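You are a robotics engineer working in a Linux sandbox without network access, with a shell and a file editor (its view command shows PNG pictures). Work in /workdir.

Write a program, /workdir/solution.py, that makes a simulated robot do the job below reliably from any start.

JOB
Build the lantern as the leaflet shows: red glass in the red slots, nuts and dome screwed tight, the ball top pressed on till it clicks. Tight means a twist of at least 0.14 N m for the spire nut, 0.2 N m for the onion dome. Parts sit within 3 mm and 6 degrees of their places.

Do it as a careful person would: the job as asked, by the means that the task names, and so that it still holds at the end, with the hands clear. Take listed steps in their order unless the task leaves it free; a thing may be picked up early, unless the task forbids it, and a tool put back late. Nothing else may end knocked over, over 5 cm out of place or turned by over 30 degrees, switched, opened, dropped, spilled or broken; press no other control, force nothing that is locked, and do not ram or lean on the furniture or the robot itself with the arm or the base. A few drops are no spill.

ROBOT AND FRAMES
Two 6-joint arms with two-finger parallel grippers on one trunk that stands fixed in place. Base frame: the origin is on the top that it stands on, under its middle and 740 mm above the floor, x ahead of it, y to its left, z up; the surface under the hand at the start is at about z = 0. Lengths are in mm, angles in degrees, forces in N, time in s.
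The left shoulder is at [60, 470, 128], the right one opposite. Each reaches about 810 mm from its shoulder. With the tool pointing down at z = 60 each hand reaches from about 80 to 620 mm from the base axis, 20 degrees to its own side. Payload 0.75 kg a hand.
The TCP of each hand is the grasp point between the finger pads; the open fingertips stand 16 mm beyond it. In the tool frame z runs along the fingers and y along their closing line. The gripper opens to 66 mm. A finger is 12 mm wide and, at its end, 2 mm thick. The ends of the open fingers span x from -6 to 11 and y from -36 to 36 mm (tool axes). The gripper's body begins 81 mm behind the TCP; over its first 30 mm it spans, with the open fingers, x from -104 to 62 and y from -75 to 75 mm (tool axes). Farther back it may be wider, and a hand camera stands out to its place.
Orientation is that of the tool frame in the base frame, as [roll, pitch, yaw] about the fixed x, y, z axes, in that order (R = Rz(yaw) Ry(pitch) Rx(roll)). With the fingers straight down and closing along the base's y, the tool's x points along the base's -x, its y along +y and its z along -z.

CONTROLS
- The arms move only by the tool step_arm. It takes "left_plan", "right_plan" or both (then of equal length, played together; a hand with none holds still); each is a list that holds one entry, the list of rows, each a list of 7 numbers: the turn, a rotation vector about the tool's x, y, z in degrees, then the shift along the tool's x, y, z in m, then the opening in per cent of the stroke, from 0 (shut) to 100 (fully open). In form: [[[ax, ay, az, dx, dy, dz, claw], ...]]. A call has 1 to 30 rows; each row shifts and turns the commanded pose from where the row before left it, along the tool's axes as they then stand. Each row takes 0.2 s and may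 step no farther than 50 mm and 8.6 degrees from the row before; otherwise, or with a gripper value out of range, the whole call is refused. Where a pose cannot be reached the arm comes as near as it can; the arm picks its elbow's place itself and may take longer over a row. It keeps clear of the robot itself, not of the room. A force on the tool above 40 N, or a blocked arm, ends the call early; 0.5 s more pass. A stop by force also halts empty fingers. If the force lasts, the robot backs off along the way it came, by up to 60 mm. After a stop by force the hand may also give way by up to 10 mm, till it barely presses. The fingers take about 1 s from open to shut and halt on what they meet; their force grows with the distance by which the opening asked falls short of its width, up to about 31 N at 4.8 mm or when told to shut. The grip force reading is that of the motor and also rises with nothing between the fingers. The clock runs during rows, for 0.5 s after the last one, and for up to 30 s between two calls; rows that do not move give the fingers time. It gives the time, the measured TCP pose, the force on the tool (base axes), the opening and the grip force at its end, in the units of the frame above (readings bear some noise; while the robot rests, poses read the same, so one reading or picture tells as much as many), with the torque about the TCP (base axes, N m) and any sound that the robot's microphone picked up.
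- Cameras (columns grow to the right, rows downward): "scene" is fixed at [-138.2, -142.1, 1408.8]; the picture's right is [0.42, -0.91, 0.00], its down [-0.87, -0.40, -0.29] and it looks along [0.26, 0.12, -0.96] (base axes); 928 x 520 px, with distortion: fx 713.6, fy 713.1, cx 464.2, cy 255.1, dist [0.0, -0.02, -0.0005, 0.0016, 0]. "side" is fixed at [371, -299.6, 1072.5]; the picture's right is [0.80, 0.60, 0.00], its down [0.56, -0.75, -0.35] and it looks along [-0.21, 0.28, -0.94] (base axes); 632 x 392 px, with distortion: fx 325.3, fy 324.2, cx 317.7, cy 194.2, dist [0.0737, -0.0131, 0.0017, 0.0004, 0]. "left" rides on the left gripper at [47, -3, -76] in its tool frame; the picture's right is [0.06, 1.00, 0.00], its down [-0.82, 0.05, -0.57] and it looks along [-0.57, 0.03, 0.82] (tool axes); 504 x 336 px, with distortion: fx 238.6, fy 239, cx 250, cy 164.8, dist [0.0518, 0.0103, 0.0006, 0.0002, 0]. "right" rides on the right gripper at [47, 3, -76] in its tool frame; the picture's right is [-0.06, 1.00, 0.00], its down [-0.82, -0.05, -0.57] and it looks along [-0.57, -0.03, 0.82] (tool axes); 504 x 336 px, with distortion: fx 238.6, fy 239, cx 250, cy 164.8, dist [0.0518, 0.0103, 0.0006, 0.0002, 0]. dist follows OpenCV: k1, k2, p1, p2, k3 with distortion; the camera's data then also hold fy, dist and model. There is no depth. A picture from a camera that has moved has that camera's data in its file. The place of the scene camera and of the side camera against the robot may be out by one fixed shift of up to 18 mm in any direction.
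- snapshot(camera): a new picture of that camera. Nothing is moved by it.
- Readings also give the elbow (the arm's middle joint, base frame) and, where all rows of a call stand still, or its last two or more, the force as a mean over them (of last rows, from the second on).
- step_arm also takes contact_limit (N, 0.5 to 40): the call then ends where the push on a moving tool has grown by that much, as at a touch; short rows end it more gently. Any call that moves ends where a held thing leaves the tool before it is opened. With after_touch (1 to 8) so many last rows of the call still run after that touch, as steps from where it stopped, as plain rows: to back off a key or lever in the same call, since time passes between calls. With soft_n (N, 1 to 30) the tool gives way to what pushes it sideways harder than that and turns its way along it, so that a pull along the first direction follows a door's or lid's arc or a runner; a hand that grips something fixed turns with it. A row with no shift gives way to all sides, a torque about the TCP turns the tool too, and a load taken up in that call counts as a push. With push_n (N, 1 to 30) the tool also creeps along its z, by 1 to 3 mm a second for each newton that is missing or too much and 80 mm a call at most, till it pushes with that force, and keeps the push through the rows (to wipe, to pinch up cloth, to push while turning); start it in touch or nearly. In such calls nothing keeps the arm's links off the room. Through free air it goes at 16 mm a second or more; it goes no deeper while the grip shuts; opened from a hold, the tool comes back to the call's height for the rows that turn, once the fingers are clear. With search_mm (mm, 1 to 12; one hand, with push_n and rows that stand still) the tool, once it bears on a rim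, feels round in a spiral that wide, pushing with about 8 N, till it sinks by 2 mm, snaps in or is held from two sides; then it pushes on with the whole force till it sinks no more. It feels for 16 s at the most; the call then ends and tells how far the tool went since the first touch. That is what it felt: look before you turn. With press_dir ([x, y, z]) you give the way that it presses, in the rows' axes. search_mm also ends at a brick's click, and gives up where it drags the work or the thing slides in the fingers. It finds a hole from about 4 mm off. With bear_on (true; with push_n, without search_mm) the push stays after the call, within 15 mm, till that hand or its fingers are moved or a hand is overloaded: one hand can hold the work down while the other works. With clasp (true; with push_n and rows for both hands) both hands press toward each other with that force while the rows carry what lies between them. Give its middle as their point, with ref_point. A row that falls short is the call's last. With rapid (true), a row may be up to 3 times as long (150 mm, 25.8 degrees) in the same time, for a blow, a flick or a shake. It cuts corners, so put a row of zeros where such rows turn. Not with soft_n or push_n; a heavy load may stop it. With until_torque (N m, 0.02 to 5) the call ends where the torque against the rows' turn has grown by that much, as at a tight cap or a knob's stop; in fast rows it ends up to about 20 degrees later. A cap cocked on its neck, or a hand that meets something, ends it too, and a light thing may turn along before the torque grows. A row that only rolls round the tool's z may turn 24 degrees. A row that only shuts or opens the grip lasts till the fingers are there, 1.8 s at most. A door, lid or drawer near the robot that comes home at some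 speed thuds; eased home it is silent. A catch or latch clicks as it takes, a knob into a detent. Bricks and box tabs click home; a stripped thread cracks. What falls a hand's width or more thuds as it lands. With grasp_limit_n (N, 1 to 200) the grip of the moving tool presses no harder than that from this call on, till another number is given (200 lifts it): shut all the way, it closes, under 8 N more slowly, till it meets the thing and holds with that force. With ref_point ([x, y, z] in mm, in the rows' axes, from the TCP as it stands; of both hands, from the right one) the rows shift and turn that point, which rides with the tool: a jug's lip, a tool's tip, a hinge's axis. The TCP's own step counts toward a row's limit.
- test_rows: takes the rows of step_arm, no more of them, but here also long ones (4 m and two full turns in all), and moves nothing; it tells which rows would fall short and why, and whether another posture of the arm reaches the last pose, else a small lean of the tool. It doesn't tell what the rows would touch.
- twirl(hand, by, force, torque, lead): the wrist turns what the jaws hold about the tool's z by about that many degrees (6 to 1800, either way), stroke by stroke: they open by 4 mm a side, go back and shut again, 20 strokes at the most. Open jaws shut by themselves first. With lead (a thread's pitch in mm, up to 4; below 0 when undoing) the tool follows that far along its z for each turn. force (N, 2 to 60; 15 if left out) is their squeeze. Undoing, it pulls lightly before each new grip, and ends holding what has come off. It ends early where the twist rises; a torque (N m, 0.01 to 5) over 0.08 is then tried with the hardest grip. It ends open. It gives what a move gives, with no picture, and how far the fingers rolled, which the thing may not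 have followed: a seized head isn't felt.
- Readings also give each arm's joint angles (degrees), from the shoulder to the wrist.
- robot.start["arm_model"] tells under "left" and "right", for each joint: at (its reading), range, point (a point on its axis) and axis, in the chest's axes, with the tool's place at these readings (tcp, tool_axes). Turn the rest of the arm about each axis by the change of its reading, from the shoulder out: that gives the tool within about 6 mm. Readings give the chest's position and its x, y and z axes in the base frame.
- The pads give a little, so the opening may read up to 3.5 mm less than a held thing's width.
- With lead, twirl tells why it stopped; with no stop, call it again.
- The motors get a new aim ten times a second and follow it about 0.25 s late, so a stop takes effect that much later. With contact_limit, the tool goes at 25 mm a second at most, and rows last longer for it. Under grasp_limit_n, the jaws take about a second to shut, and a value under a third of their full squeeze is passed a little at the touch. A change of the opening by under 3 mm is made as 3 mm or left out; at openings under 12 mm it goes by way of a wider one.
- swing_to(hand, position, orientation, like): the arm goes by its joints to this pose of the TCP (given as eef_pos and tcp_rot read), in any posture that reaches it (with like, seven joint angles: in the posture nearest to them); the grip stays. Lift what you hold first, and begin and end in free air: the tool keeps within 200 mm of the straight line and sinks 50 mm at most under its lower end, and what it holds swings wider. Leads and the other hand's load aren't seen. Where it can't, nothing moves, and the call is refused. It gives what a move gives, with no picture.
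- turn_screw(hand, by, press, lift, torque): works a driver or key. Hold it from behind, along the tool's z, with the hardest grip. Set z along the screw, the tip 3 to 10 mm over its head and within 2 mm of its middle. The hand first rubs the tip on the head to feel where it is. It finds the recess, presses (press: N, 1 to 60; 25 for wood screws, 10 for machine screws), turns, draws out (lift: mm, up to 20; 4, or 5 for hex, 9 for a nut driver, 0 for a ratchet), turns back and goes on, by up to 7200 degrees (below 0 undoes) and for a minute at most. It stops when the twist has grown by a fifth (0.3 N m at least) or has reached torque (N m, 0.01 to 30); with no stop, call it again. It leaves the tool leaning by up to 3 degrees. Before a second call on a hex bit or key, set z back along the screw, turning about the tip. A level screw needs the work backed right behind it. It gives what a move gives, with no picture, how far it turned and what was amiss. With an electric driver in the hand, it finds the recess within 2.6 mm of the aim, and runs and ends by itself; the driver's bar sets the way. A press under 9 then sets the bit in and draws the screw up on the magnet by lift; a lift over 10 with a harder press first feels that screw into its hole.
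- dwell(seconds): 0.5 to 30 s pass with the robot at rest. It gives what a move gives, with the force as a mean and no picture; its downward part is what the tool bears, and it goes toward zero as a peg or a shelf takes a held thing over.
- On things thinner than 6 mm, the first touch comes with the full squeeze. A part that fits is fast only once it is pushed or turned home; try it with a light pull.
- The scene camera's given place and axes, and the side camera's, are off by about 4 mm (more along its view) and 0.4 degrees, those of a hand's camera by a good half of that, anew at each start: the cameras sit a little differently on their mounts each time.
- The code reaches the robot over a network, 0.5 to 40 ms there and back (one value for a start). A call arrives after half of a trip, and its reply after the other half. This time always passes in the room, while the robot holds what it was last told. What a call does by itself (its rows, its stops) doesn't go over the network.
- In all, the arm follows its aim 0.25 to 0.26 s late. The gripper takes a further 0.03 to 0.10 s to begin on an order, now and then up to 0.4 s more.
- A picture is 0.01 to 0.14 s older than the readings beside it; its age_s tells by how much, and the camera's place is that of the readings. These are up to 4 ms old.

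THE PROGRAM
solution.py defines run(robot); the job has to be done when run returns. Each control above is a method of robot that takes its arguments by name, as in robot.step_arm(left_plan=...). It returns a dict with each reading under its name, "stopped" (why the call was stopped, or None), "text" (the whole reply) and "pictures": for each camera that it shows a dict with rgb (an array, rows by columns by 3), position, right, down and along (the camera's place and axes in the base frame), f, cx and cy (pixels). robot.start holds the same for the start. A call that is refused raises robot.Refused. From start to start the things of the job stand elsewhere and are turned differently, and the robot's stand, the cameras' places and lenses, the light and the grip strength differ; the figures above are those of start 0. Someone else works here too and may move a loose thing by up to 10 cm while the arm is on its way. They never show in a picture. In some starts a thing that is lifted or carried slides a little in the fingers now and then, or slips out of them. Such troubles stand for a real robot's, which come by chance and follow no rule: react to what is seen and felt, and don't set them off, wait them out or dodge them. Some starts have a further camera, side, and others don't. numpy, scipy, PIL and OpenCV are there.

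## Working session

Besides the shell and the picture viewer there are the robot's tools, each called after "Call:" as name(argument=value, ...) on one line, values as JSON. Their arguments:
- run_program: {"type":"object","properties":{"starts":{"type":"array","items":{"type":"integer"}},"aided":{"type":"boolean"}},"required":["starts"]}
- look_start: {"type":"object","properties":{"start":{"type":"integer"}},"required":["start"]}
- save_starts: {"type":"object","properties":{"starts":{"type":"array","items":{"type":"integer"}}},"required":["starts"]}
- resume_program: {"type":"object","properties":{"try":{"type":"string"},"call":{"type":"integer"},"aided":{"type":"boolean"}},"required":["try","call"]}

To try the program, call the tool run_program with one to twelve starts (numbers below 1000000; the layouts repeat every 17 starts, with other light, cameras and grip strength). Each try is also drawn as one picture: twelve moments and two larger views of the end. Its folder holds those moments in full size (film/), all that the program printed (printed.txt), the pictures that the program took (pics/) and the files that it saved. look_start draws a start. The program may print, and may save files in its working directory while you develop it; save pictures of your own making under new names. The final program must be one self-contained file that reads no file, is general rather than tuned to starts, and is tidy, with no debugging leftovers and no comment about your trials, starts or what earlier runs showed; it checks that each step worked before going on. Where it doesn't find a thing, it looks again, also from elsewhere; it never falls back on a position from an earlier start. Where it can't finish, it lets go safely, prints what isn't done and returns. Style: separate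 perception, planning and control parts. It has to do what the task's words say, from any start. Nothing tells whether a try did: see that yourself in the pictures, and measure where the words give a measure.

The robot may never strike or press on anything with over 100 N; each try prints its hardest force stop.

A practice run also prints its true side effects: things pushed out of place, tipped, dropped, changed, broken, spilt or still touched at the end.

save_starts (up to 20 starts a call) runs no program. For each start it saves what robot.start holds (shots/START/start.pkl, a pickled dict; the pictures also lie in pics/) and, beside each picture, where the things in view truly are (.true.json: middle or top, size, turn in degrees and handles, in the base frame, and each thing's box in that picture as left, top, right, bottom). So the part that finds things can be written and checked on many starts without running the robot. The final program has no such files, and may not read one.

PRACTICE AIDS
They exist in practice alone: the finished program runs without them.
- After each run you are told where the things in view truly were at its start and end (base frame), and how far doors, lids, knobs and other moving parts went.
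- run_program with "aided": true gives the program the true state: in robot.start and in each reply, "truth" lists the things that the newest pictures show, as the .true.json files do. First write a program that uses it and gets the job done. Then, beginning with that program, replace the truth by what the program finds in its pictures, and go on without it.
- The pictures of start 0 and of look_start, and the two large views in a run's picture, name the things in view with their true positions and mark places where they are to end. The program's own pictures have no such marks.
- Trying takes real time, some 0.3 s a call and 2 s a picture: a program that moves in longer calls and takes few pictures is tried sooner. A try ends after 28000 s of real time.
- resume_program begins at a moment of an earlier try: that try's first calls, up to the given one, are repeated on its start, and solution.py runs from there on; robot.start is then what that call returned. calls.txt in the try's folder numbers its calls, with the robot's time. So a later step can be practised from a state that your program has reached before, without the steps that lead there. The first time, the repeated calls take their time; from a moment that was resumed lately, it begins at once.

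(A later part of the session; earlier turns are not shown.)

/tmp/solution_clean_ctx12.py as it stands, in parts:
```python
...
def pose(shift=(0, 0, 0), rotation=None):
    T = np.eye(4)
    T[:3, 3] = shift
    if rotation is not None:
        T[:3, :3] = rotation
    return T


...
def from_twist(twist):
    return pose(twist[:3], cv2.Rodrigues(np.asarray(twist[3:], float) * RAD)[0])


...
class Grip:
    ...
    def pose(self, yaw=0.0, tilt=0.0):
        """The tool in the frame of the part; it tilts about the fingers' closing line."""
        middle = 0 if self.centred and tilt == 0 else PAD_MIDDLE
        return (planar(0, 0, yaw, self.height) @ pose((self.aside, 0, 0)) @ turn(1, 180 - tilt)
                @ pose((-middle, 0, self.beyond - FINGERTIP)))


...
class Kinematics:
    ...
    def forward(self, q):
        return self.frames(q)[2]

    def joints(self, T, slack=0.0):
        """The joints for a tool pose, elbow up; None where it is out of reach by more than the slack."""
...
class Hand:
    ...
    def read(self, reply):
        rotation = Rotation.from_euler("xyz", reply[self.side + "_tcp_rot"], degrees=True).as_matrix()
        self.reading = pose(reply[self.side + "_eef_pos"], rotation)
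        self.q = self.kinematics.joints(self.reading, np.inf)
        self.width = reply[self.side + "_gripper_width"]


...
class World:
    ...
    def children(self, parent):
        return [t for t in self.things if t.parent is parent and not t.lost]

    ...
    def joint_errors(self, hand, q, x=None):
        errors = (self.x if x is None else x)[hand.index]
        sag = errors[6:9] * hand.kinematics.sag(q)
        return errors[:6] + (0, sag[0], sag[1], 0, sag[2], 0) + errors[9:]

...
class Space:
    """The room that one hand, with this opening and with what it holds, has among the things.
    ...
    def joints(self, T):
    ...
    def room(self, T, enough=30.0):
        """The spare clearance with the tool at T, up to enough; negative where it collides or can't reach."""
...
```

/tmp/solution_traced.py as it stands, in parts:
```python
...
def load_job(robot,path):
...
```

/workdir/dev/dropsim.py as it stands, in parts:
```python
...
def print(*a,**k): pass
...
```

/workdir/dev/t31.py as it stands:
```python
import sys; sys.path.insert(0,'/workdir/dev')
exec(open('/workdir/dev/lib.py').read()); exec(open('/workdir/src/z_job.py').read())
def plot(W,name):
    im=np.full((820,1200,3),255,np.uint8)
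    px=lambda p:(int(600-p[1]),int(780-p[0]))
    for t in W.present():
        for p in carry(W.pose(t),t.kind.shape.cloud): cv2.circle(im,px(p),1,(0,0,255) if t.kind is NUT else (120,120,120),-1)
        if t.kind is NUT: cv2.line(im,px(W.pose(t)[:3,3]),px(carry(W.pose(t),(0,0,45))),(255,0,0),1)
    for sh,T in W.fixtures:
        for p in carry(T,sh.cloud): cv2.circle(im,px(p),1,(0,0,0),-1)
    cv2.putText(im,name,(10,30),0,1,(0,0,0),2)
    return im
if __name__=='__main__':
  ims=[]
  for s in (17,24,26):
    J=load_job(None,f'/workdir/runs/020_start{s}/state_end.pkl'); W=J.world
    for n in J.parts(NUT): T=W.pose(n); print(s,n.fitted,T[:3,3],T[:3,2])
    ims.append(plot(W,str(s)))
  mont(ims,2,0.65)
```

```bash
cd /workdir && cat src/g_control.py src/i_handling.py
```

```text
# ======================================================================================
# Control
# ======================================================================================

class Failure(Exception):
    """A step didn't work."""


class DeadEnd(Exception):
    """A step can't work, however often it is tried."""


class NoRoute(DeadEnd):
    """The planner knows no way to bring a part to a place."""


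class Arm:
    """Moves one hand to true poses, by way of the estimate of its errors."""

    ROW_SHIFT, ROW_TURN = 42.0, 8.0
    TRIM_GAIN, TRIM_LIMIT = np.array([0.7, 0.7, 0.5, 0.3, 0.3, 0.6]), np.array([8, 8, 10, 1.5, 1.5, 2])
    DROOP, FRICTION = np.array([0, 0.3, 0.34, 0, 0.08, 0]), np.array([0.11, 0.55, 0.42, 0.24, 0.2, 0.14])

    def __init__(self, robot, world, side):
        self.robot, self.world, self.side = robot, world, side
        self.hand = world.hands[side]
        self.kinematics = self.hand.kinematics
        self.opening, self.sounds = FULL_OPENING, ""
        self.command, self.reply = self.hand.reading, robot.start
        self.goal, self.sense, self.trim = self.hand.q, np.zeros(6), np.zeros(6)

    @property
    def tool(self):
        return self.world.pose(self.hand)

    @property
    def twist(self):
        """The torque against a clockwise turn of the upright tool."""
        return self.reply[self.side + "_wrist_torque"][2]

    @property
    def lag(self):
        """How far the tool is above where it was sent."""
        return self.hand.reading[2, 3] - self.kinematics.forward(self.goal)[2, 3]

    def note(self, reply):
        self.reply = reply
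        self.sounds += str(reply.get("heard", ""))
        for hand in self.world.hands.values():
            hand.read(reply)
        return reply

    def resync(self):
        """Makes the pose that the arm is at its commanded one."""
        self.command, self.goal = self.hand.reading, self.hand.q
        angles = Rotation.from_matrix(self.command[:3, :3]).as_euler("xyz", degrees=True)
        try:
            self.note(self.robot.swing_to(hand=self.side, position=self.command[:3, 3].tolist(), orientation=angles.tolist()))
        except self.robot.Refused as refusal:
            print(f"The {self.side} arm can't be reset here: {refusal}")

    def aim(self, T):
        """The joints, as the motors read them, that put the tool truly at T."""
        q = self.kinematics.joints(T)
        if q is None:
            raise Failure(f"a pose is out of the {self.side} arm's reach")
        return q - self.world.joint_errors(self.hand, q)

    def send(self, poses, **options):
        """Commands one pose a row; tells whether the arm got to the last. Rows are rounded as the robot rounds them."""
        for first in range(0, len(poses), 30):
            rows = []
            for T in poses[first:first + 30]:
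                twist = to_twist(inverse(self.command) @ T)
                shift, rotation = twist[:3].round(1), twist[3:].round(2)
                self.command = self.command @ from_twist(np.r_[shift, rotation])
                rows.append([*rotation.tolist(), *(shift / 1000).tolist(), 100 * self.opening / FULL_OPENING])
            reply = self.note(self.robot.step_arm(**{self.side + "_plan": [rows]}, **options))
            if reply["stopped"] or "out of reach" in reply["text"]:
                print(f"The {self.side} arm stopped: {reply['stopped'] or 'out of reach'}")
                self.resync()
                return False
        return True

    def play(self, commands, **options):
        """Runs through commanded poses, in as many rows as it takes."""
        poses = [self.command]
        for command in commands:
            twist = to_twist(inverse(poses[-1]) @ command)
            count = 1 + int(max(np.linalg.norm(twist[:3]) / 49, np.linalg.norm(twist[3:]) / 8.5))
            poses += [poses[-1] @ from_twist(twist * k / count) for k in range(1, count + 1)]
        return self.send(poses[1:], **options)

    def led(self, way):
        """Commanded poses for a list of joints; each joint is led by as much as weight and friction hold it back."""
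        commands = []
        for q in way:
            self.sense = np.clip(self.sense + (q - self.goal) / 0.15, -1, 1)
            self.goal = q
            lead = self.sense * self.FRICTION - self.DROOP
            load = self.kinematics.sag(q)[0]
            lead[1] += 0.55 * abs(load) * self.sense[1] - 1.35 * load
            commands.append(self.kinematics.forward(np.clip(q + lead, JOINT_LOW - 3, JOINT_HIGH + 3)))
        return commands

    def relax(self):
        """Starts the next move from where the arm is, so that it no longer presses on anything."""
        self.goal, self.trim = self.hand.q, np.zeros(6)

    def follow(self, path, still=0):
        """Goes along straight lines between sets of true joints."""
        way = [self.hand.q]
        for q in path[1:]:
            start, goal = way[-1], self.aim(self.kinematics.forward(q))
            poses = [self.kinematics.forward(start + share * (goal - start)) for share in np.linspace(0, 1, 9)]
            steps = np.array([to_twist(inverse(a) @ b) for a, b in zip(poses, poses[1:])])
            count = 1 + int(8 * max(np.linalg.norm(steps[:, :3], axis=1).max() / self.ROW_SHIFT,
                                    np.linalg.norm(steps[:, 3:], axis=1).max() / self.ROW_TURN))
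            way += [start + (goal - start) * k / count for k in range(1, count + 1)]
        if len(way) > 1:
            way.insert(-1, 0.25 * way[-2] + 0.75 * way[-1])
            self.relax()
            commands = self.led(way[1:])
            if not self.play(commands + commands[-1:] * still):
                raise Failure(f"the {self.side} arm was stopped on its way")

    def travel(self, T, opening=None, still=1):
        """Goes to a pose on a way that is clear of everything."""
        wide = max(self.opening, opening or 0)
        space = Space(self.world, self.hand, self.hand.width if self.world.children(self.hand) else wide)
        goal = space.joints(T)
        path = None if goal is None else space.path(self.kinematics.joints(self.tool, np.inf), goal)
        if path is None:
            raise Failure(f"the {self.side} arm has no clear way")
        self.opening = opening or self.opening
        if effort(path[0], goal) > 0.5:
            self.world.change_posture(self.hand)
        self.follow(path, still)

    def shift(self, shifts, speed=60.0):
        """Goes straight through poses that are shifted from the present one, as far as the arm reaches."""
        start, space, points = self.tool, Space(self.world, self.hand, self.hand.width), [np.zeros(3)]
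        for shift in shifts:
            points += list(np.linspace(points[-1], shift, 2 + int(np.linalg.norm(shift - points[-1]) / speed / 0.2))[1:])
        poses = list(itertools.takewhile(lambda T: space.joints(T) is not None, (pose(p) @ start for p in points[1:])))
        self.relax()
        return not poses or self.play(self.led([self.aim(T) for T in poses]))

    def rise(self, height):
        return self.shift([-height * DOWN])

    def error(self, T, point):
        """How far a point that rides on the tool, and the tool's turn, are from where the pose T has them."""
        tool = self.tool
        return np.r_[carry(tool, point) - carry(T, point), to_twist(pose(rotation=tool[:3, :3] @ T[:3, :3].T))[3:]]

    def lower(self, T, point, speed=30.0, **options):
        """Goes straight to T, trimmed about a point on the tool by what earlier moves fell short of."""
        centre, start = carry(T, point), self.kinematics.forward(self.goal)
        goal = self.kinematics.forward(self.aim(pose(centre) @ from_twist(self.trim) @ pose(-centre) @ T))
        twist = to_twist(inverse(start) @ goal)
        count = 1 + int(np.linalg.norm(twist[:3]) / speed / 0.2)
        way = [self.kinematics.joints(start @ from_twist(twist * k / count), np.inf) for k in range(1, count + 1)]
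        return self.play(self.led(way), **options)

    def settle(self, T, point, heights, tolerance=(np.inf, np.inf, np.inf)):
        """Comes down over T through these heights, trimming away the error of the point at each.

        It goes on in a few small steps till the errors sideways, in height and in yaw are within the tolerance.
        Tells whether the way down was free.
        """
        for k, height in enumerate([*heights, *(heights[-1] - 0.4 * np.arange(1, 5))]):
            lag = self.lag
            if not self.lower(lifted(T, height), point):
                raise Failure(f"the {self.side} arm was stopped on its way down")
            error = self.error(lifted(T, max(height, heights[-1])), point)
            trace("settle", height, error, self.trim)
            if error[2] > 8 and self.lag > lag + 2.5:
                return False
            if k >= len(heights) - 1 and np.all(np.abs([np.hypot(*error[:2]), error[2], error[5]]) < tolerance):
                break
            self.trim = np.clip(self.trim - error * self.TRIM_GAIN, -self.TRIM_LIMIT, self.TRIM_LIMIT)
        return True

    def grip(self, opening):
        self.opening = opening
        self.play([self.command] * (1 if opening else 2))

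    def release(self, grip):
        """Stops pressing and opens just enough to be clear of a part."""
        self.relax()
        self.opening = min(max(grip.release, 0 if self.opening else self.hand.width + 8), FULL_OPENING)
        self.play(self.led([self.goal] * 3))

    def push(self, force, shift=None):
        """Pushes straight down for two seconds, and then along a level shift if one is given."""
        shifts = [np.zeros(3)] * 10 + ([] if shift is None else list(np.outer(np.linspace(0.05, 1, 20), shift)))
        if self.send([pose(s) @ self.command for s in shifts], push_n=force, press_dir=(DOWN @ self.tool[:3, :3]).tolist()):
            self.resync()

    def roll(self, angle):
        """Turns the wrist's last joint to this angle."""
        change = angle - self.kinematics.joints(self.command, np.inf)[5]
        self.goal = np.r_[self.goal[:5], angle]
        steps = np.linspace(0, change, 2 + int(abs(change) / 23.5))[1:]
        if not self.send([self.command @ turn(2, step) for step in steps]):
            raise Failure(f"the {self.side} wrist was stopped")

    def view(self):
        return View(self.world.hands.values(), self.hand, self.robot.snapshot(camera=self.side)["pictures"][self.side])

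# ======================================================================================
# Skills: handling
# ======================================================================================

class Missing(Failure):
    """A thing is not where it was believed to be."""

    def __init__(self, thing, where):
        super().__init__(f"the {thing.kind.name} is not {where}")
        self.thing = thing


class Handler:
    """Takes parts and fits them, checking each stage."""

    def __init__(self, lookout):
        self.lookout, self.world = lookout, lookout.world
        self.watcher, self.watched_from, self.stuck = None, [], []

    def arm_of(self, hand):
        return next(arm for arm in self.lookout.arms if arm.hand is hand)

    def observe_host(self, view, host, without=()):
        """Measures the rack or the lantern that a part stands on or is to go on; tells how well it matches."""
        root = root_of(host)
        if root is None:
            return 0.0
        moves = [level_spread(self.world.pose(root), shift, yaw, 0, 0) for shift, yaw in ((0.15, 0.08), (3, 3))]
        tops = [t for t in self.world.present(without) if t.kind in (ROOF, DOME) and root in lineage(t)]
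        for top in tops:
            self.world.loosen(top, (0.1, 0.1, 0, 0, 0, 0.05))
        match = max(self.lookout.observe(view, thing, *moves, mover=root) for thing in [root, *tops])
        if root.kind is BASE and match < 0.35 and any(self.world.shows(view, t) for t in [root, *tops]):
            raise Missing(root, "where it was")
        return match

    def observe_loose(self, view, part):
        """Measures a part that is about to be taken; tells how well its host matches."""
        match, T = self.observe_host(view, part.parent), self.world.pose(part)
        spreads = [level_spread(T, 0.7, 0.1 if isinstance(part.parent, Thing) else 1.0, 0.1, 0.3)]
        if not isinstance(part.parent, Thing):
            spreads.append(level_spread(T, 5, 5, 3, 3) if part.parent else level_spread(T, 5, 12, 0.1, 0.3))
        if not self.lookout.observe(view, part, *spreads):
            raise Missing(part, "where it was")
        return match

    @staticmethod
    def grip_spread(part, sigmas):
        """The covariance of a held part that may shift and turn about the grip, with sigmas in the tool's axes.

        The pads leave a flat part less freedom than a round one, and the roof can turn between them.
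        """
        freedom = {PANEL: (1, 1, 1, 0.3, 0.6, 1), ROOF: (1, 1, 1, 1, 1, 6)}.get(part.kind, 1)
        about = adjoint(pose((0, 0, part.grip.height), part.rest[:3, :3].T))
        return about @ np.diag(np.square(np.multiply(sigmas, freedom))) @ about.T

    def attach(self, part, hand):
        """Notes a part as held: the fingers have centred it and lined it up."""
        T = self.world.relative(part, hand)
        grip_point, z, y = carry(T, (0, 0, part.grip.height)), unit(T[:3, 2] * (1, 0, 1)), np.array([0, 1.0, 0])
        lined_up = pose(grip_point * (1, 0, 1), np.array([np.cross(y, z), y, z]).T)
        yaw = heading(T[:3, 0] @ lined_up[:3, :3])
        T = lined_up @ planar(0, 0, yaw - wrap(yaw, 90) * (part.kind is PANEL), -part.grip.height)
        self.world.put(part, hand, T, np.zeros(6))
        self.world.loosen(part, self.grip_spread(part, (0.7, 0.3, 0.7, 0.5, 1.0, 0.3)))

    @staticmethod
    def holds(arm, grip):
        return arm.opening == 0 and max(grip.width - 4, 0.3) < arm.hand.width < grip.width + min(3, 0.25 * grip.width)

    def check_width(self, arm, part):
        if not self.holds(arm, part.grip):
            raise Missing(part, f"in the {arm.side} hand")

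    def take(self, arm, part, move):
        """Takes a part from where it rests, or from the other hand."""
        way = part.place.way(self.world) if part.place else [-35 * DOWN]
        pad = carry(inverse(move.hold), (0, 0, move.grip.height))
        arm.sounds = ""
        arm.hand.failed_grasps.append(self.world.pose(part) @ move.hold)
        arm.travel(lifted(self.world.pose(part) @ move.hold, HOVER), move.grip.opening)
        self.observe_loose(arm.view(), part)
        arm.settle(self.world.pose(part) @ move.hold, pad, (18, 8))
        host_match = self.observe_loose(arm.view(), part)
        if not arm.settle(self.world.pose(part) @ move.hold, pad, (4, 0.5), (1.0, 1.2, 2.0)):
            raise Failure(f"the {arm.side} hand doesn't get down to the {part.kind.name}")
        if carry(self.world.pose(part), (0, 0, move.grip.height))[2] < 4:
            arm.lower(lifted(self.world.pose(part) @ move.hold, -3), pad)
        arm.grip(0)
        trace("gripped", part.kind.name, arm.hand.width, arm.reply[arm.side + "_grip_force"], arm.reply[arm.side + "_force"])
        if not self.holds(arm, move.grip):
            raise Missing(part, f"between the {arm.side} fingers")
        arm.hand.failed_grasps.pop()
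        giver, source, old_grip, part.grip = part.parent, part.place, part.grip, move.grip
        self.attach(part, arm.hand)
        if isinstance(giver, Hand):
            self.withdraw(self.arm_of(giver), old_grip)
            self.lookout.use(arm)
        else:
            arm.shift(way)
        trace("lifted", arm.hand.width, self.world.pose(part)[:3, 3])
        self.check_width(arm, part)
        if isinstance(giver, Thing) and giver.kind in (COLUMN_RACK, PANEL_RACK):
            self.check_rack_stays(arm, part, source, host_match)

    def check_rack_stays(self, arm, part, source, match):
        """Puts a part back if its rack, which matched this well, has come up with it."""
        view, rack = arm.view(), source.host
        fit = self.world.fit(view, rack, level_spread(self.world.pose(rack), 2, 1.5, 0, 0))
        trace("rack after lift", match, fit and fit.match, fit and fit.count)
        if fit and fit.count > 80 and fit.match < 0.6 * match and self.stuck.count(part) < 3:
            self.stuck.append(part)
            arm.shift([(source.pose(self.world) - self.world.pose(part))[:3, 3]], 30)
            self.world.put(part, rack, source.rest, seat_play(part.kind))
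            part.place = source
            raise Failure(f"the {rack.kind.name} has come up with the {part.kind.name}")

    def drag(self, arm, part, move):
        """Drags a fallen part along under the fingertips, and looks where it has got to."""
        arm.travel(lifted(self.world.pose(part) @ move.hold, HOVER), move.opening)
        self.observe_loose(arm.view(), part)
        arm.settle(self.world.pose(part) @ move.hold, np.array([0, 0, FINGERTIP]), (18, 8, 4, 1.5))
        arm.push(4, move.shift)
        arm.rise(HOVER)
        self.world.put(part, None, move.seat, np.zeros(6))
        self.lookout.find([self.world.lose(part)])

    def offer(self, arm, part, move):
        """Holds a part upright in the air, for the other hand to take."""
        arm.travel(move.seat @ move.hold)
        self.check_width(arm, part)
        self.lookout.observe(arm.view(), part, *self.slides(part))
        trace("offered", self.world.pose(part)[:3, 3], self.world.pose(part)[:3, 2], arm.hand.q)
        part.place = move.place

    @staticmethod
    def withdraw(arm, grip):
        arm.release(grip)
        arm.shift([-HOVER * arm.tool[:3, 2]])

    def slides(self, part):
        """The covariances of a small and of a big slide of a held part."""
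        return [self.grip_spread(part, (0.4, 0.05, 0.7, 0.1, 1.2, 0.08)), self.grip_spread(part, (2.5, 0.1, 4, 0.3, 6, 0.4))]

    def check_held(self, arm, part, host):
        """Measures how a part sits in the fingers, and the host that it is to go on."""
        self.check_width(arm, part)
        slides = self.slides(part)[:2 if host else 1]
        if self.watcher:
            view, afresh = self.watcher.view(), self.grip_spread(part, (0.4, 0.4, 0.4, 0.8, 0.8, 0))
            self.observe_host(view, host)
            if self.lookout.observe(view, part, *[slide + afresh for slide in slides]):
                slides = []
        view = arm.view()
        self.observe_host(view, host)
        self.lookout.observe(view, part, *slides)
        trace("held", arm.hand.width, self.world.x[part.index])

    def watch(self, arm, place):
        """Has the other arm watch a part's entry, from a new side and across the way that the part can swing."""
        point, swing = carry(place.pose(self.world), (0, 0, place.entry + 8)), unit(np.cross(arm.tool[:3, 1], DOWN))
        unlike = [point + swing - DOWN, point - swing - DOWN, *self.watched_from]
        self.watcher = self.lookout.post_watcher(arm, point, place.entry + 25, unlike)
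        if self.watcher:
            self.watched_from.append(self.world.pose(self.watcher.hand.camera)[:3, 3])
        trace("watcher", self.watcher and self.watched_from[-1] - point, swing)

    def tool_for(self, arm, part, move, shift=(0, 0, 0)):
        """The tool pose that puts a held part on its seat, and the part's foot in the tool frame."""
        held = self.world.relative(part, arm.hand)
        return pose(shift) @ self.world.pose(move.place.host) @ move.seat @ inverse(held), held[:3, 3]

    def height_over(self, part, move):
        return (self.world.pose(part) - self.world.pose(move.place.host) @ move.seat)[2, 3]

    def align(self, arm, part, move, shift=(0, 0, 0)):
        """Holds a part just over the height where it starts to enter its place."""
        entry = move.place.entry
        arm.settle(*self.tool_for(arm, part, move, shift), [entry + 12])
        self.check_held(arm, part, move.place.host)
        arm.settle(*self.tool_for(arm, part, move, shift), (entry + 8.5, entry + 5.5, entry + 3),
                   (0.6, 2.5, 0.4 if part.kind is ROOF else 1.5))

    def sink(self, arm, part, move, height, shift=(0, 0, 0), speed=20.0):
        """Commands a held part down to a height over its seat and tells which it has reached."""
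        T, foot = self.tool_for(arm, part, move, shift)
        arm.lower(lifted(T, height), foot, speed)
        self.check_width(arm, part)
        trace("sink", height, "reached", self.height_over(part, move), arm.error(lifted(T, height), foot), arm.reply[arm.side + "_force"])
        return self.height_over(part, move)

    def bring(self, arm, part, move):
        """Carries a held part to its place and stops over it."""
        way = move.place.way(self.world)
        arm.travel(self.tool_for(arm, part, move, way[-1])[0], still=0)
        if len(way) > 1:
            arm.settle(*self.tool_for(arm, part, move, way[1]), (8, 4))
            self.check_held(arm, part, move.place.host)
            arm.settle(*self.tool_for(arm, part, move, way[1]), [2])

    def enter(self, arm, part, move, shift):
        """Lowers a held part onto its place; tells whether it went in rather than coming down on a rim."""
        entry, stop = move.place.entry, move.place.stop
        self.align(arm, part, move, shift)
        inside = max(entry - 4, 0.55 * entry + 0.45 * stop)
        height = self.sink(arm, part, move, entry - 6, shift)
        if inside < height < (entry - 1.5 if part.kind.is_long else np.inf):
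            height = self.sink(arm, part, move, entry - 10, shift)
        return height < inside

    def slide_home(self, arm, part, move):
        """Lowers a guided part to its stop, rocking it where it binds; tells whether it got there.

        Long parts fit loosely and settle the last bit by their weight.
        """
        stop, slack = move.place.stop, 0.4 * min(move.place.entry, 40) if part.kind.is_long else 1.5
        heights = np.arange(move.place.entry - 26, 4, -18)
        for radius in (1.5, 3.0):
            heights = heights[heights < self.height_over(part, move)]
            T, _ = self.tool_for(arm, part, move)
            if not len(heights) or arm.settle(T, np.zeros(3), heights):
                self.sink(arm, part, move, stop - (2 if part.kind.is_long else 4))
            if self.height_over(part, move) < stop + slack:
                return True
            middle = arm.command
            arm.play([pose(polar(radius, 60 * k)) @ middle for k in range(7)] + [middle])
            trace("rocked", radius, self.height_over(part, move))
        self.check_held(arm, part, move.place.host)
        return self.height_over(part, move) < stop + slack + 1

    def insert(self, arm, part, move):
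        """Puts a held part into its place and keeps hold of it; where it doesn't go in, it is lifted and aimed anew."""
        place, self.watcher, self.watched_from = move.place, None, []
        self.bring(arm, part, move)
        if place.host is None:
            self.align(arm, part, move)
            self.sink(arm, part, move, -2)
            return
        foot_unseen = abs(self.world.relative(part, arm.hand)[0, 3]) > 36
        for k, radius in enumerate((0, 0, 1.2, 1.2, 0, 1.8, 1.8, 2.4, 2.4)):
            if k % 3 == 1 or (k == 0 and foot_unseen):
                self.watch(arm, place)
            across = (-1) ** k * place.pose(self.world)[:3, 1] if part.kind is PANEL else polar(1, 137.5 * k)
            if self.enter(arm, part, move, radius * across) and self.slide_home(arm, part, move):
                if part.kind is PANEL:
                    self.observe_host(arm.view(), place.host)
                    trace("across", (inverse(place.pose(self.world)) @ self.world.pose(part))[:3, 3])
                if not is_astray(self.world, part, place):
                    return
            arm.rise(place.entry + 14 - self.height_over(part, move))
        raise Failure(f"the {part.kind.name} doesn't go into its place")

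    def note_placed(self, part, move):
        place, rest = move.place, move.place.rest
        if is_upright(rest):
            rest = planar(*rest[:2, 3], heading(move.seat[:, 0]), rest[2, 3] + place.stop)
        self.world.put(part, place.host, rest, seat_play(part.kind) if place.host else level_spread(rest, 2.5, 8))
        part.place = place

    def let_go(self, arm, part):
        arm.release(part.grip)
        arm.rise(HOVER)

    def set_down(self, arm, part):
        """Rests a held part on a free spot of the table and lets go of it."""
        T = plan_set_down(self.world, part, arm.hand)
        arm.travel(lifted(T, HOVER))
        arm.settle(T, np.zeros(3), (18, 8, 3, 0))
        self.world.put(part, None, self.world.pose(part), (2, 2, 2, 2, 2, 2))
        self.let_go(arm, part)

    def check_placed(self, arm, part):
        """Looks at a part that has been let go; at a panel from aside, where it shows whether its foot is in the slot."""
        if part.place.aside.any():
            arm.shift([3.5 * self.world.pose(part.parent)[:3, :3] @ part.place.aside])
        view = arm.view()
        self.observe_host(view, part.parent, [part])
        match = self.lookout.observe(view, part, np.zeros((6, 6)), *strays(part))
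        if not match or (part.kind is PANEL and (match < 0.5 or is_astray(self.world, part, part.place))):
            raise Missing(part, "where it was put")
        trace("placed", part.kind.name, self.world.x[part.index])
```

```bash
cd /workdir && cat src/d_world.py; sed -n 60,100p runs/032_start36/trace.txt | cut -c1-260
```

```text
# ======================================================================================
# Perception: the estimate of the arms' errors and of where the things are
# ======================================================================================

class Kinematics:
    """One arm. Its joints: heading, upper arm and forearm from upright, forearm roll, wrist bend, hand roll."""

    def __init__(self, start, side):
        model = start["arm_model"][side]
        shoulder, elbow, wrist = np.array(model["point"], float)[[1, 3, 5]]
        self.shoulder = shoulder + start["chest position"]
        self.upper, self.fore = np.linalg.norm(elbow - shoulder), np.linalg.norm(wrist - elbow)
        self.hand = np.linalg.norm(model["tcp"] - wrist)

    def frames(self, q):
        """The poses of the elbow, the wrist and the tool."""
        elbow = pose(self.shoulder) @ turn(2, q[0]) @ turn(1, q[1]) @ pose((0, 0, self.upper)) @ turn(1, q[2])
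        wrist = elbow @ pose((0, 0, self.fore)) @ turn(2, q[3]) @ turn(1, q[4])
        return elbow, wrist, wrist @ turn(2, q[5]) @ pose((0, 0, self.hand))

    def elbow_back(self, q):
        """The corner of the upper arm, which stands out behind the elbow."""
        return carry(pose(self.shoulder) @ turn(2, q[0]) @ turn(1, q[1]), (-59, 0, self.upper - 12))

    def forward(self, q):
        return self.frames(q)[2]

    def joints(self, T, slack=0.0):
        """The joints for a tool pose, elbow up; None where it is out of reach by more than the slack."""
        d = T[:3, 3] - self.hand * T[:3, 2] - self.shoulder
        length, a, b = np.linalg.norm(d), self.upper, self.fore
        if not abs(a - b) + 1 < length < a + b + slack:
            return None
        length = min(length, a + b - 0.01)
        slope = np.arctan2(np.hypot(d[0], d[1]), d[2]) / RAD
        upper = slope - np.arccos((a * a + length ** 2 - b * b) / (2 * a * length)) / RAD
        fore = slope + np.arccos((b * b + length ** 2 - a * a) / (2 * b * length)) / RAD
        M = (turn(2, heading(d)) @ turn(1, fore))[:3, :3].T @ T[:3, :3]
        return np.array([heading(d), upper, fore - upper, heading(M[:2, 2]),
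                         np.arccos(np.clip(M[2, 2], -1, 1)) / RAD, heading((-M[2, 0], M[2, 1]))])

    @staticmethod
    def sag(q):
        """Numbers that grow with the weight on the shoulder, the elbow and the wrist."""
        upper, fore, hand = np.sin(np.cumsum(q[[1, 2, 4]]) * RAD)
        return np.array([0.7 * upper + 0.4 * fore + 0.1 * hand, 0.4 * fore + 0.1 * hand, 0.1 * hand])


class Thing:
    """A part, or a hand's camera. Its pose in its parent (a Thing, a Hand or None) is rest @ twist."""

    def __init__(self, kind, index):
        self.kind, self.index = kind, index
        self.parent, self.rest, self.place = None, np.eye(4), None
        self.lost, self.fitted, self.grip = kind is not None, False, kind and kind.grip


class Hand:
    """What is known of one hand: its readings, and where its errors lie in the state.

    The errors are the joints' offsets, their sag under weight, and what is left over in the present posture.
    """

    OFFSETS, SAGS, LEFT_OVER = (0.6, 0.8, 0.8, 1.2, 1.5, 3.0), (0.4, 0.5, 1.5), (0.04, 0.05, 0.05, 0.08, 0.08, 0.08)

    def __init__(self, start, side, index):
        self.side, self.index = side, index
        self.kinematics = Kinematics(start, side)
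        self.camera, self.lost, self.failed_grasps = None, False, []
        self.read(start)

    def read(self, reply):
        rotation = Rotation.from_euler("xyz", reply[self.side + "_tcp_rot"], degrees=True).as_matrix()
        self.reading = pose(reply[self.side + "_eef_pos"], rotation)
        self.q = self.kinematics.joints(self.reading, np.inf)
        self.width = reply[self.side + "_gripper_width"]


class View:
    """A hand's picture, with the joints and the openings of both hands at the time."""

    def __init__(self, hands, hand, data):
        self.hand, self.picture = hand, Picture(data)
        self.widths, self.joints = {h: h.width for h in hands}, {h: h.q for h in hands}
        self.joints[hand] = hand.kinematics.joints(camera_pose(data) @ inverse(hand.camera.rest), np.inf)


def camera_pose(data):
    return pose(data["position"], Rotation.from_matrix(np.array([data["right"], data["down"], data["along"]]).T).as_matrix())


class World:
    """A Kalman filter over the joints' errors, the cameras' mounts and the poses of the things."""

    VIEW_NOISE = np.array([0.2, 0.2, 0.3, 0.07, 0.07, 0.07])

    def __init__(self, start):
        self.x, self.P = np.zeros(0), np.zeros((0, 0))
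        self.things, self.hands = [], {}
        self.far_wall, self.right_wall, self.left_edge = 680.0, -570.0, 520.0
        for side in ("left", "right"):
            hand = self.hands[side] = Hand(start, side, self.grow(Hand.OFFSETS + Hand.SAGS + Hand.LEFT_OVER))
            axes = Rotation.from_matrix(np.array(start["arm_model"][side]["tool_axes"]).T).as_matrix()
            hand.camera = Thing(None, self.grow([1.6, 1.8, 3, 0.2, 0.2, 0.2]))
            hand.camera.parent = hand
            hand.camera.rest = inverse(pose(hand.reading[:3, 3], axes)) @ camera_pose(start["pictures"][side])
        self.fixtures = [(POLE, np.eye(4))] + [(ARM_FOOT, planar(*h.kinematics.shoulder[:2])) for h in self.hands.values()]

    def copy(self):
        """A world to try out further things in."""
        trial = copy.copy(self)
        trial.x, trial.P, trial.things = self.x.copy(), self.P.copy(), list(self.things)
        return trial

    def grow(self, sigmas):
        n = len(self.x)
        self.x = np.r_[self.x, np.zeros(len(sigmas))]
        self.P = np.pad(self.P, (0, len(sigmas)))
        self.P[n:, n:] = np.diag(np.square(sigmas))
        return np.arange(n, len(self.x))

    def add(self, kind):
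        """A thing whose place is not known yet."""
        self.things.append(Thing(kind, self.grow(np.zeros(6))))
        return self.things[-1]

    def present(self, without=()):
        """The things whose places are known."""
        return [t for t in self.things if t not in without and not any(node.lost for node in lineage(t))]

    def floor(self):
        """The height that empty hands keep while a long part may stand anywhere."""
        return OVER_LONG_PARTS if any(t.kind.is_long for t in set(self.things) - set(self.present())) else 0.0

    def children(self, parent):
        return [t for t in self.things if t.parent is parent and not t.lost]

    def assembly(self, thing):
        """The shape of a thing together with all that stands on it."""
        children = self.children(thing)
        if not children:
            return thing.kind.shape
        return Shape(thing.kind.shape.solids + [s.moved(t.rest) for t in children for s in t.kind.shape.solids])

    def put(self, thing, parent, rest, sigmas):
        """Gives a thing a new parent and pose in it, and forgets what was known of its old one."""
        thing.parent, thing.rest, thing.place, thing.lost = parent, rest, None, False
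        self.x[thing.index] = self.P[thing.index] = self.P[:, thing.index] = 0
        self.loosen(thing, sigmas)

    def reverse(self, thing):
        """Swaps the ends of a part that looks the same from both."""
        flip = pose(2 * thing.kind.shape.centre) @ turn(0, 180)
        thing.rest = thing.rest @ from_twist(self.x[thing.index]) @ flip
        self.x[thing.index] = 0
        self.P[thing.index] = adjoint(flip) @ self.P[thing.index]
        self.P[:, thing.index] = self.P[:, thing.index] @ adjoint(flip).T

    def change_posture(self, hand):
        """Forgets those errors of an arm that held only where it was."""
        index = hand.index[-6:]
        self.x[index] = self.P[index] = self.P[:, index] = 0
        self.P[index, index] = np.square(Hand.LEFT_OVER)

    def lose(self, thing):
        """Notes that a thing is no longer where it was; tells where that was."""
        T = self.pose(thing)
        self.put(thing, None, T, np.zeros(6))
        thing.lost = True
        return carry(T, thing.kind.shape.centre)

    def loosen(self, thing, sigmas):
        """Allows for a thing having moved by about this twist."""
        sigmas = np.asarray(sigmas, float)
        self.P[np.ix_(thing.index, thing.index)] += np.diag(sigmas ** 2) if sigmas.ndim == 1 else sigmas

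    def joint_errors(self, hand, q, x=None):
        errors = (self.x if x is None else x)[hand.index]
        sag = errors[6:9] * hand.kinematics.sag(q)
        return errors[:6] + (0, sag[0], sag[1], 0, sag[2], 0) + errors[9:]

    def pose(self, node, view=None, x=None):
        """The true pose of a thing or a tool, now or at the time of a view."""
        x = self.x if x is None else x
        if node is None:
            return np.eye(4)
        if isinstance(node, Hand):
            q = view.joints[node] if view else node.q
            return node.kinematics.forward(q + self.joint_errors(node, q, x))
        return self.pose(node.parent, view, x) @ node.rest @ from_twist(x[node.index])

    def relative(self, thing, frame, view=None, x=None):
        return inverse(self.pose(frame, view, x)) @ self.pose(thing, view, x)

    def slopes(self, thing, frame, view=None):
        """How a thing's pose in a frame twists with the state."""
        back = inverse(self.relative(thing, frame, view))
        H = np.zeros((6, len(self.x)))
        for node in lineage(thing) ^ lineage(frame):
            for i in node.index:
                x = self.x.copy()
                x[i] += 0.01
                H[:, i] = to_twist(back @ self.relative(thing, frame, view, x)) / 0.01
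        return H

    def solids(self, view=None, without=(), but=None):
        """Pairs of shape and pose for the robot's fixed parts, all things, and the hands but one."""
        pairs = self.fixtures + [(t.kind.shape, self.pose(t, view)) for t in self.present(without)]
        for hand in self.hands.values():
            if hand is not but:
                pairs += self.fingers(hand, view) + [(HAND_BODY, self.pose(hand, view))]
        return pairs

    def cloud(self, without=()):
        """Points on the robot's fixed parts and on the things."""
        return np.vstack([carry(T, shape.cloud) for shape, T in self.fixtures]
                         + [carry(self.pose(t), t.kind.shape.cloud) for t in self.present(without)])

    def fingers(self, hand, view=None):
        width = view.widths[hand] if view else hand.width
        return [(shape, self.pose(hand, view) @ pose((0, side * width / 2, 0))) for side, shape in FINGERS.items()]

    def in_view(self, view, without=()):
        """Pairs of shape and pose in the camera, for all that a view may show."""
        back = inverse(self.pose(view.hand.camera, view))
        return [(shape, back @ T) for shape, T in self.fingers(view.hand, view) + self.solids(view, without, view.hand)]

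    def shows(self, view, thing):
        """Whether a good part of a thing's edges should be seen in a view."""
        T = self.relative(thing, view.hand.camera, view)
        return len(Outline(view.picture, thing.kind.shape, T, self.in_view(view, [thing])).local) > 80

    def fit(self, view, thing, spread=0.0):
        """Fits a thing to a view; spread is the covariance of a move that it may have made."""
        H = self.slopes(thing, view.hand.camera, view)
        covariance = H @ self.P @ H.T + np.diag(self.VIEW_NOISE ** 2) + spread
        return locate(view.picture, thing.kind.shape, self.relative(thing, view.hand.camera, view), covariance,
                      self.in_view(view, [thing]))

    def absorb(self, view, thing, fit):
        """Updates the state with a fit."""
        H = self.slopes(thing, view.hand.camera, view)
        noise = np.diag(self.VIEW_NOISE ** 2)
        prior = H @ self.P @ H.T + noise + 1e-4 * np.eye(6)
        stiffness = np.linalg.inv(prior)
        gain = self.P @ H.T @ stiffness
        self.x = self.x + gain @ to_twist(inverse(self.relative(thing, view.hand.camera, view)) @ fit.T)
        self.P = self.P - gain @ (prior - np.linalg.inv(stiffness + fit.information)) @ gain.T
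        self.P = (self.P + self.P.T) / 2


def lineage(node):
    return set() if node is None else {node} | lineage(getattr(node, "parent", None))


def root_of(node):
    """The thing on the table that a node is or stands on; None if there is none."""
    return next((thing for thing in lineage(node) if isinstance(thing, Thing) and thing.parent is None), None)


def level_spread(T, shift, yaw, height=0.3, lean=0.2):
    """The covariance of a thing at T that may lie elsewhere on a level surface."""
    R = np.kron(np.eye(2), T[:3, :3])
    return R.T @ np.diag(np.square([shift, shift, height, lean, lean, yaw])) @ R
[60 885s] fit 56 panel rack match 0.81 n 387 cost 2.25 d [ 0.18  0.09  0.75 -0.   -0.07 -0.07]
[60 885s] fit 60 panel rack match 0.80 n 87 cost 0.87 d [ 0.23  0.26  0.44 -0.04 -0.05  0.02]
[60 885s] review panel rack [np.True_, np.True_]
[60 885s] review roof []
[60 885s] review dome []
[60 885s] review ball [np.True_, np.True_]
[60 885s] review nut []
[60 885s] review nut []
[60 885s] review nut [np.True_]
[60 885s] hunt panel 2163.77 [45.03 55.28  1.76] [0.94 0.33 0.  ]
[67 908s] fit 63 panel match 1.00 n 66 cost 12.58 d [ 0.14  1.25  3.92 -1.04 -4.82  0.42]
[67 908s] fit 65 panel match 0.86 n 77 cost 2.35 d [ 0.03  0.86  0.31 -0.19  0.09 -3.86]
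[67 908s] fit 67 panel match 0.91 n 82 cost 0.50 d [-0.11  0.15 -0.03 -0.17 -0.08 -0.19]
[67 908s] HUNTED panel 2731.66 match 0.91 shares [0.92, 0.93, 0.93] [44.02 49.92 -0.81] tilt 91.11 head -155.24 TRUE pierced brass panel [44.0, 50.0, 1.0] yaw 115.0 tilt 90 z [0.0, 2.0]
[67 908s] move panel right 3.41 tilt 105.00 grip 12 44.60 5 direct False [  67.06 -135.88    1.2 ]
[70 935s] fit 70 panel match 0.92 n 84 cost 0.70 d [-0.93  0.17 -0.23 -0.05 -0.47  0.02]
[71 937s] settle 18 [-1.84  0.9   2.35  0.14  0.21  0.41] [0. 0. 0. 0. 0. 0.]
[72 938s] settle 8 [-0.65  0.37  1.63  0.32  0.08 -0.04] [ 1.29 -0.63 -1.18 -0.04 -0.06 -0.24]
[73 938s] fit 73 panel match 0.99 n 99 cost 1.04 d [-0.02 -0.36  0.46 -0.1   0.21  0.05]
[74 939s] settle 4 [-0.01  0.46  1.61  0.41  0.01 -0.35] [ 1.29 -0.63 -1.18 -0.04 -0.06 -0.24]
[75 939s] settle 0.50 [-0.15 -0.24  0.16  0.18  0.23  0.17] [ 1.3  -0.96 -1.98 -0.16 -0.07 -0.03]
[77 942s] gripped panel 43.20 27.00 [0.2, -4.0, 8.9]
[78 943s] lifted 43.20 [85.98 70.25 31.5 ]
[79 945s] REPLY step_arm right hand out of reach, approached as far as the arm can: row 7 (row 7: the arm would meet the robot's body; short by 5.0 mm and 3.0 degrees) | stopped in row 8 (right hand): the force on the tool passed its limit at 40 N (the reading
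[79 945s] PRINT The right arm stopped: stopped in row 8 (right hand): the force on the tool passed its limit at 40 N (the readings are from after the stop) (hand on the robot's body); the commanded pose is now the measured one
[80 946s] REPLY swing_to stopped (right hand): the arm was blocked (hand on the robot's body); the commanded pose is now the measured one
[80 946s] CHECKPOINT noway80 call 80
[80 946s] PRINT Trouble: the right arm was stopped on its way.
[80 946s] TROUBLE the right arm was stopped on its way [ 55.91 -13.74  26.77] ['_insert2', 'insert', 'bring', '_travel2', 'travel', 'follow'] TRUE pierced brass panel [57.0, -14.0, 23.0] yaw 154.0 tilt 103 z [11.0, 35.0]
[80 946s] CHECKPOINT trouble80 call 80
[81 947s] CHECKPOINT noway81 call 81
[81 947s] PRINT Trouble: the right arm has no clear way.
[81 947s] TROUBLE the right arm has no clear way [ 61.62 -13.75  78.55] ['_insert2', 'insert', 'bring', '_travel2', 'travel'] TRUE pierced brass panel [73.0, 2.0, 48.0] yaw 155.0 tilt 151 z [5.0, 91.0]
[81 947s] CHECKPOINT trouble81 call 81
[82 949s] CHECKPOINT noway82 call 82
[82 949s] PRINT Trouble: the right arm has no clear way.
[82 949s] TROUBLE the right arm has no clear way [ 62.8  -13.42 132.19] ['_insert2', 'insert', 'bring', '_travel2', 'travel'] TRUE pierced brass panel [76.0, 5.0, 101.0] yaw 154.0 tilt 156 z [56.0, 146.0]
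[82 949s] CHECKPOINT trouble82 call 82
[85 959s] settle 12.00 [-0.4   4.28  9.45  1.72 -0.15  0.36] [0. 0. 0. 0. 0. 0.]
[86 959s] fit 86 panel match 0.55 n 86 cost 25.02 d [-0.33 -3.58  1.47  2.22 -0.32  0.09]
[86 959s] held 42.90 [-0.21 -3.3   1.3   2.2  -0.23  0.06]
```

```bash
cd /workdir && export OMP_NUM_THREADS=1 OPENBLAS_NUM_THREADS=1; grep -n "POLE\|ARM_FOOT" src/*.py | cut -c1-200; cat > dev/t58.py <<'EOF'
exec(open('/workdir/dev/t31.py').read().split("\nif __name__")[0])
L=pickle.load(open('/workdir/runs/032_start36/log.pkl','rb'))
J=load_job(None,'/workdir/runs/032_start36/state_trouble80.pkl'); W=J.world; H=W.hands['right']
d={n:(name,k,o) for n,name,k,o in L}
for n in (76,77,78,79,80): print(n,d[n][0],d[n][2]['right_eef_pos'],d[n][2]['right_tcp_rot'],d[n][2]['right_joint angles'])
H.read(d[78][2])
print(W.children(H), [t.kind.name for t in W.children(H)])
sp=Space(W,H,H.width)
T=H.reading
print('room start',sp.room(W.pose(H)), sp.joints(W.pose(H)))
for r in d[79][1]['right_plan'][0]:
    T=T@from_twist(np.r_[np.array(r[3:6])*1000,r[:3]])
    q=H.kinematics.joints(T,np.inf)
    Tt=H.kinematics.forward(q+W.joint_errors(H,q))
    print(T[:3,3].round(0),q.round(0),round(sp.room(Tt),1))
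EOF
python3 dev/t58.py
```

```text
src/b_parts.py:128:POLE = Shape([Lathe([(0, 0), (56, 0), (56, 50), (45, 70), (45, 600), (0, 600)])])
src/b_parts.py:129:ARM_FOOT = Shape([Lathe([(0, 0), (108, 0), (108, 22), (70, 24), (70, 170), (0, 170)])])
src/d_world.py:108:        self.fixtures = [(POLE, np.eye(4))] + [(ARM_FOOT, planar(*h.kinematics.shoulder[:2])) for h in self.hands.values()]
76 step_arm [79.8, 70.6, 16.2] [178.2, -14.4, -150.2] [83.2, 50.8, 0.0, 51.2, 12.7, 85.4, 51.8]
77 step_arm [80.8, 70.3, 16.1] [178.3, -14.3, -150.5] [83.2, 50.8, 0.0, 51.2, 12.6, 85.4, 52.0]
78 step_arm [80.3, 71.0, 46.5] [178.6, -14.7, -150.5] [83.2, 49.9, 0.0, 47.1, 12.7, 90.7, 53.1]
79 step_arm [71.9, 24.2, 47.6] [179.4, -6.6, -110.3] [87.6, 37.0, 0.0, 69.6, 2.7, 79.5, 17.2]
80 swing_to [72.3, 24.7, 47.6] [179.4, -6.5, -110.6] [87.5, 37.0, 0.0, 69.6, 2.7, 79.4, 17.5]
[<__main__.Thing object at 0x7f3064a8ebd0>] ['panel']
room start -1.982670883792938 [82.91 60.97 36.15 13.22 91.31 57.77]
[78. 62. 38.] [84. 60. 40. 11. 89. 47.] 2.5
[76. 54. 38.] [85. 58. 44.  9. 87. 41.] -1.2
[74. 45. 39.] [85. 56. 47.  8. 86. 34.] -9.5
[73. 36. 39.] [86. 53. 51.  6. 84. 28.] -15.1
[71. 27. 39.] [87. 51. 55.  5. 83. 22.] -17.8
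[70. 16. 39.] [87. 49. 59.  3. 81. 16.] -18.0
[69.  6. 39.] [88. 47. 63.  2. 79. 10.] -20.9
[68. -6. 39.] [89. 45. 66.  0. 78.  4.] -22.0
[ 68. -17.  39.] [90. 43. 70. -1. 76. -2.] -26.5
[ 67. -29.  39.] [90. 40. 74. -3. 74. -9.] -30.1
[ 67. -42.  39.] [ 91.  38.  78.  -4.  73. -15.] -31.9
[ 67. -54.  38.] [ 92.  36.  82.  -6.  71. -21.] -30.5
[ 67. -67.  38.] [ 92.  34.  85.  -7.  69. -27.] -32.1
[ 68. -81.  37.] [ 93.  32.  89.  -9.  68. -33.] -24.6
[ 68. -94.  36.] [ 94.  30.  93. -10.  66. -40.] -20.1
[  69. -108.   35.] [ 94.  28.  97. -12.  65. -46.] -21.3
[  70. -122.   34.] [ 95.  26. 101. -13.  63. -52.] -4.6
[  71. -133.   33.] [ 96.  24. 104. -14.  62. -57.] 10.0
[  71. -137.   32.] [ 96.  23. 104. -15.  61. -58.] 9.1
```

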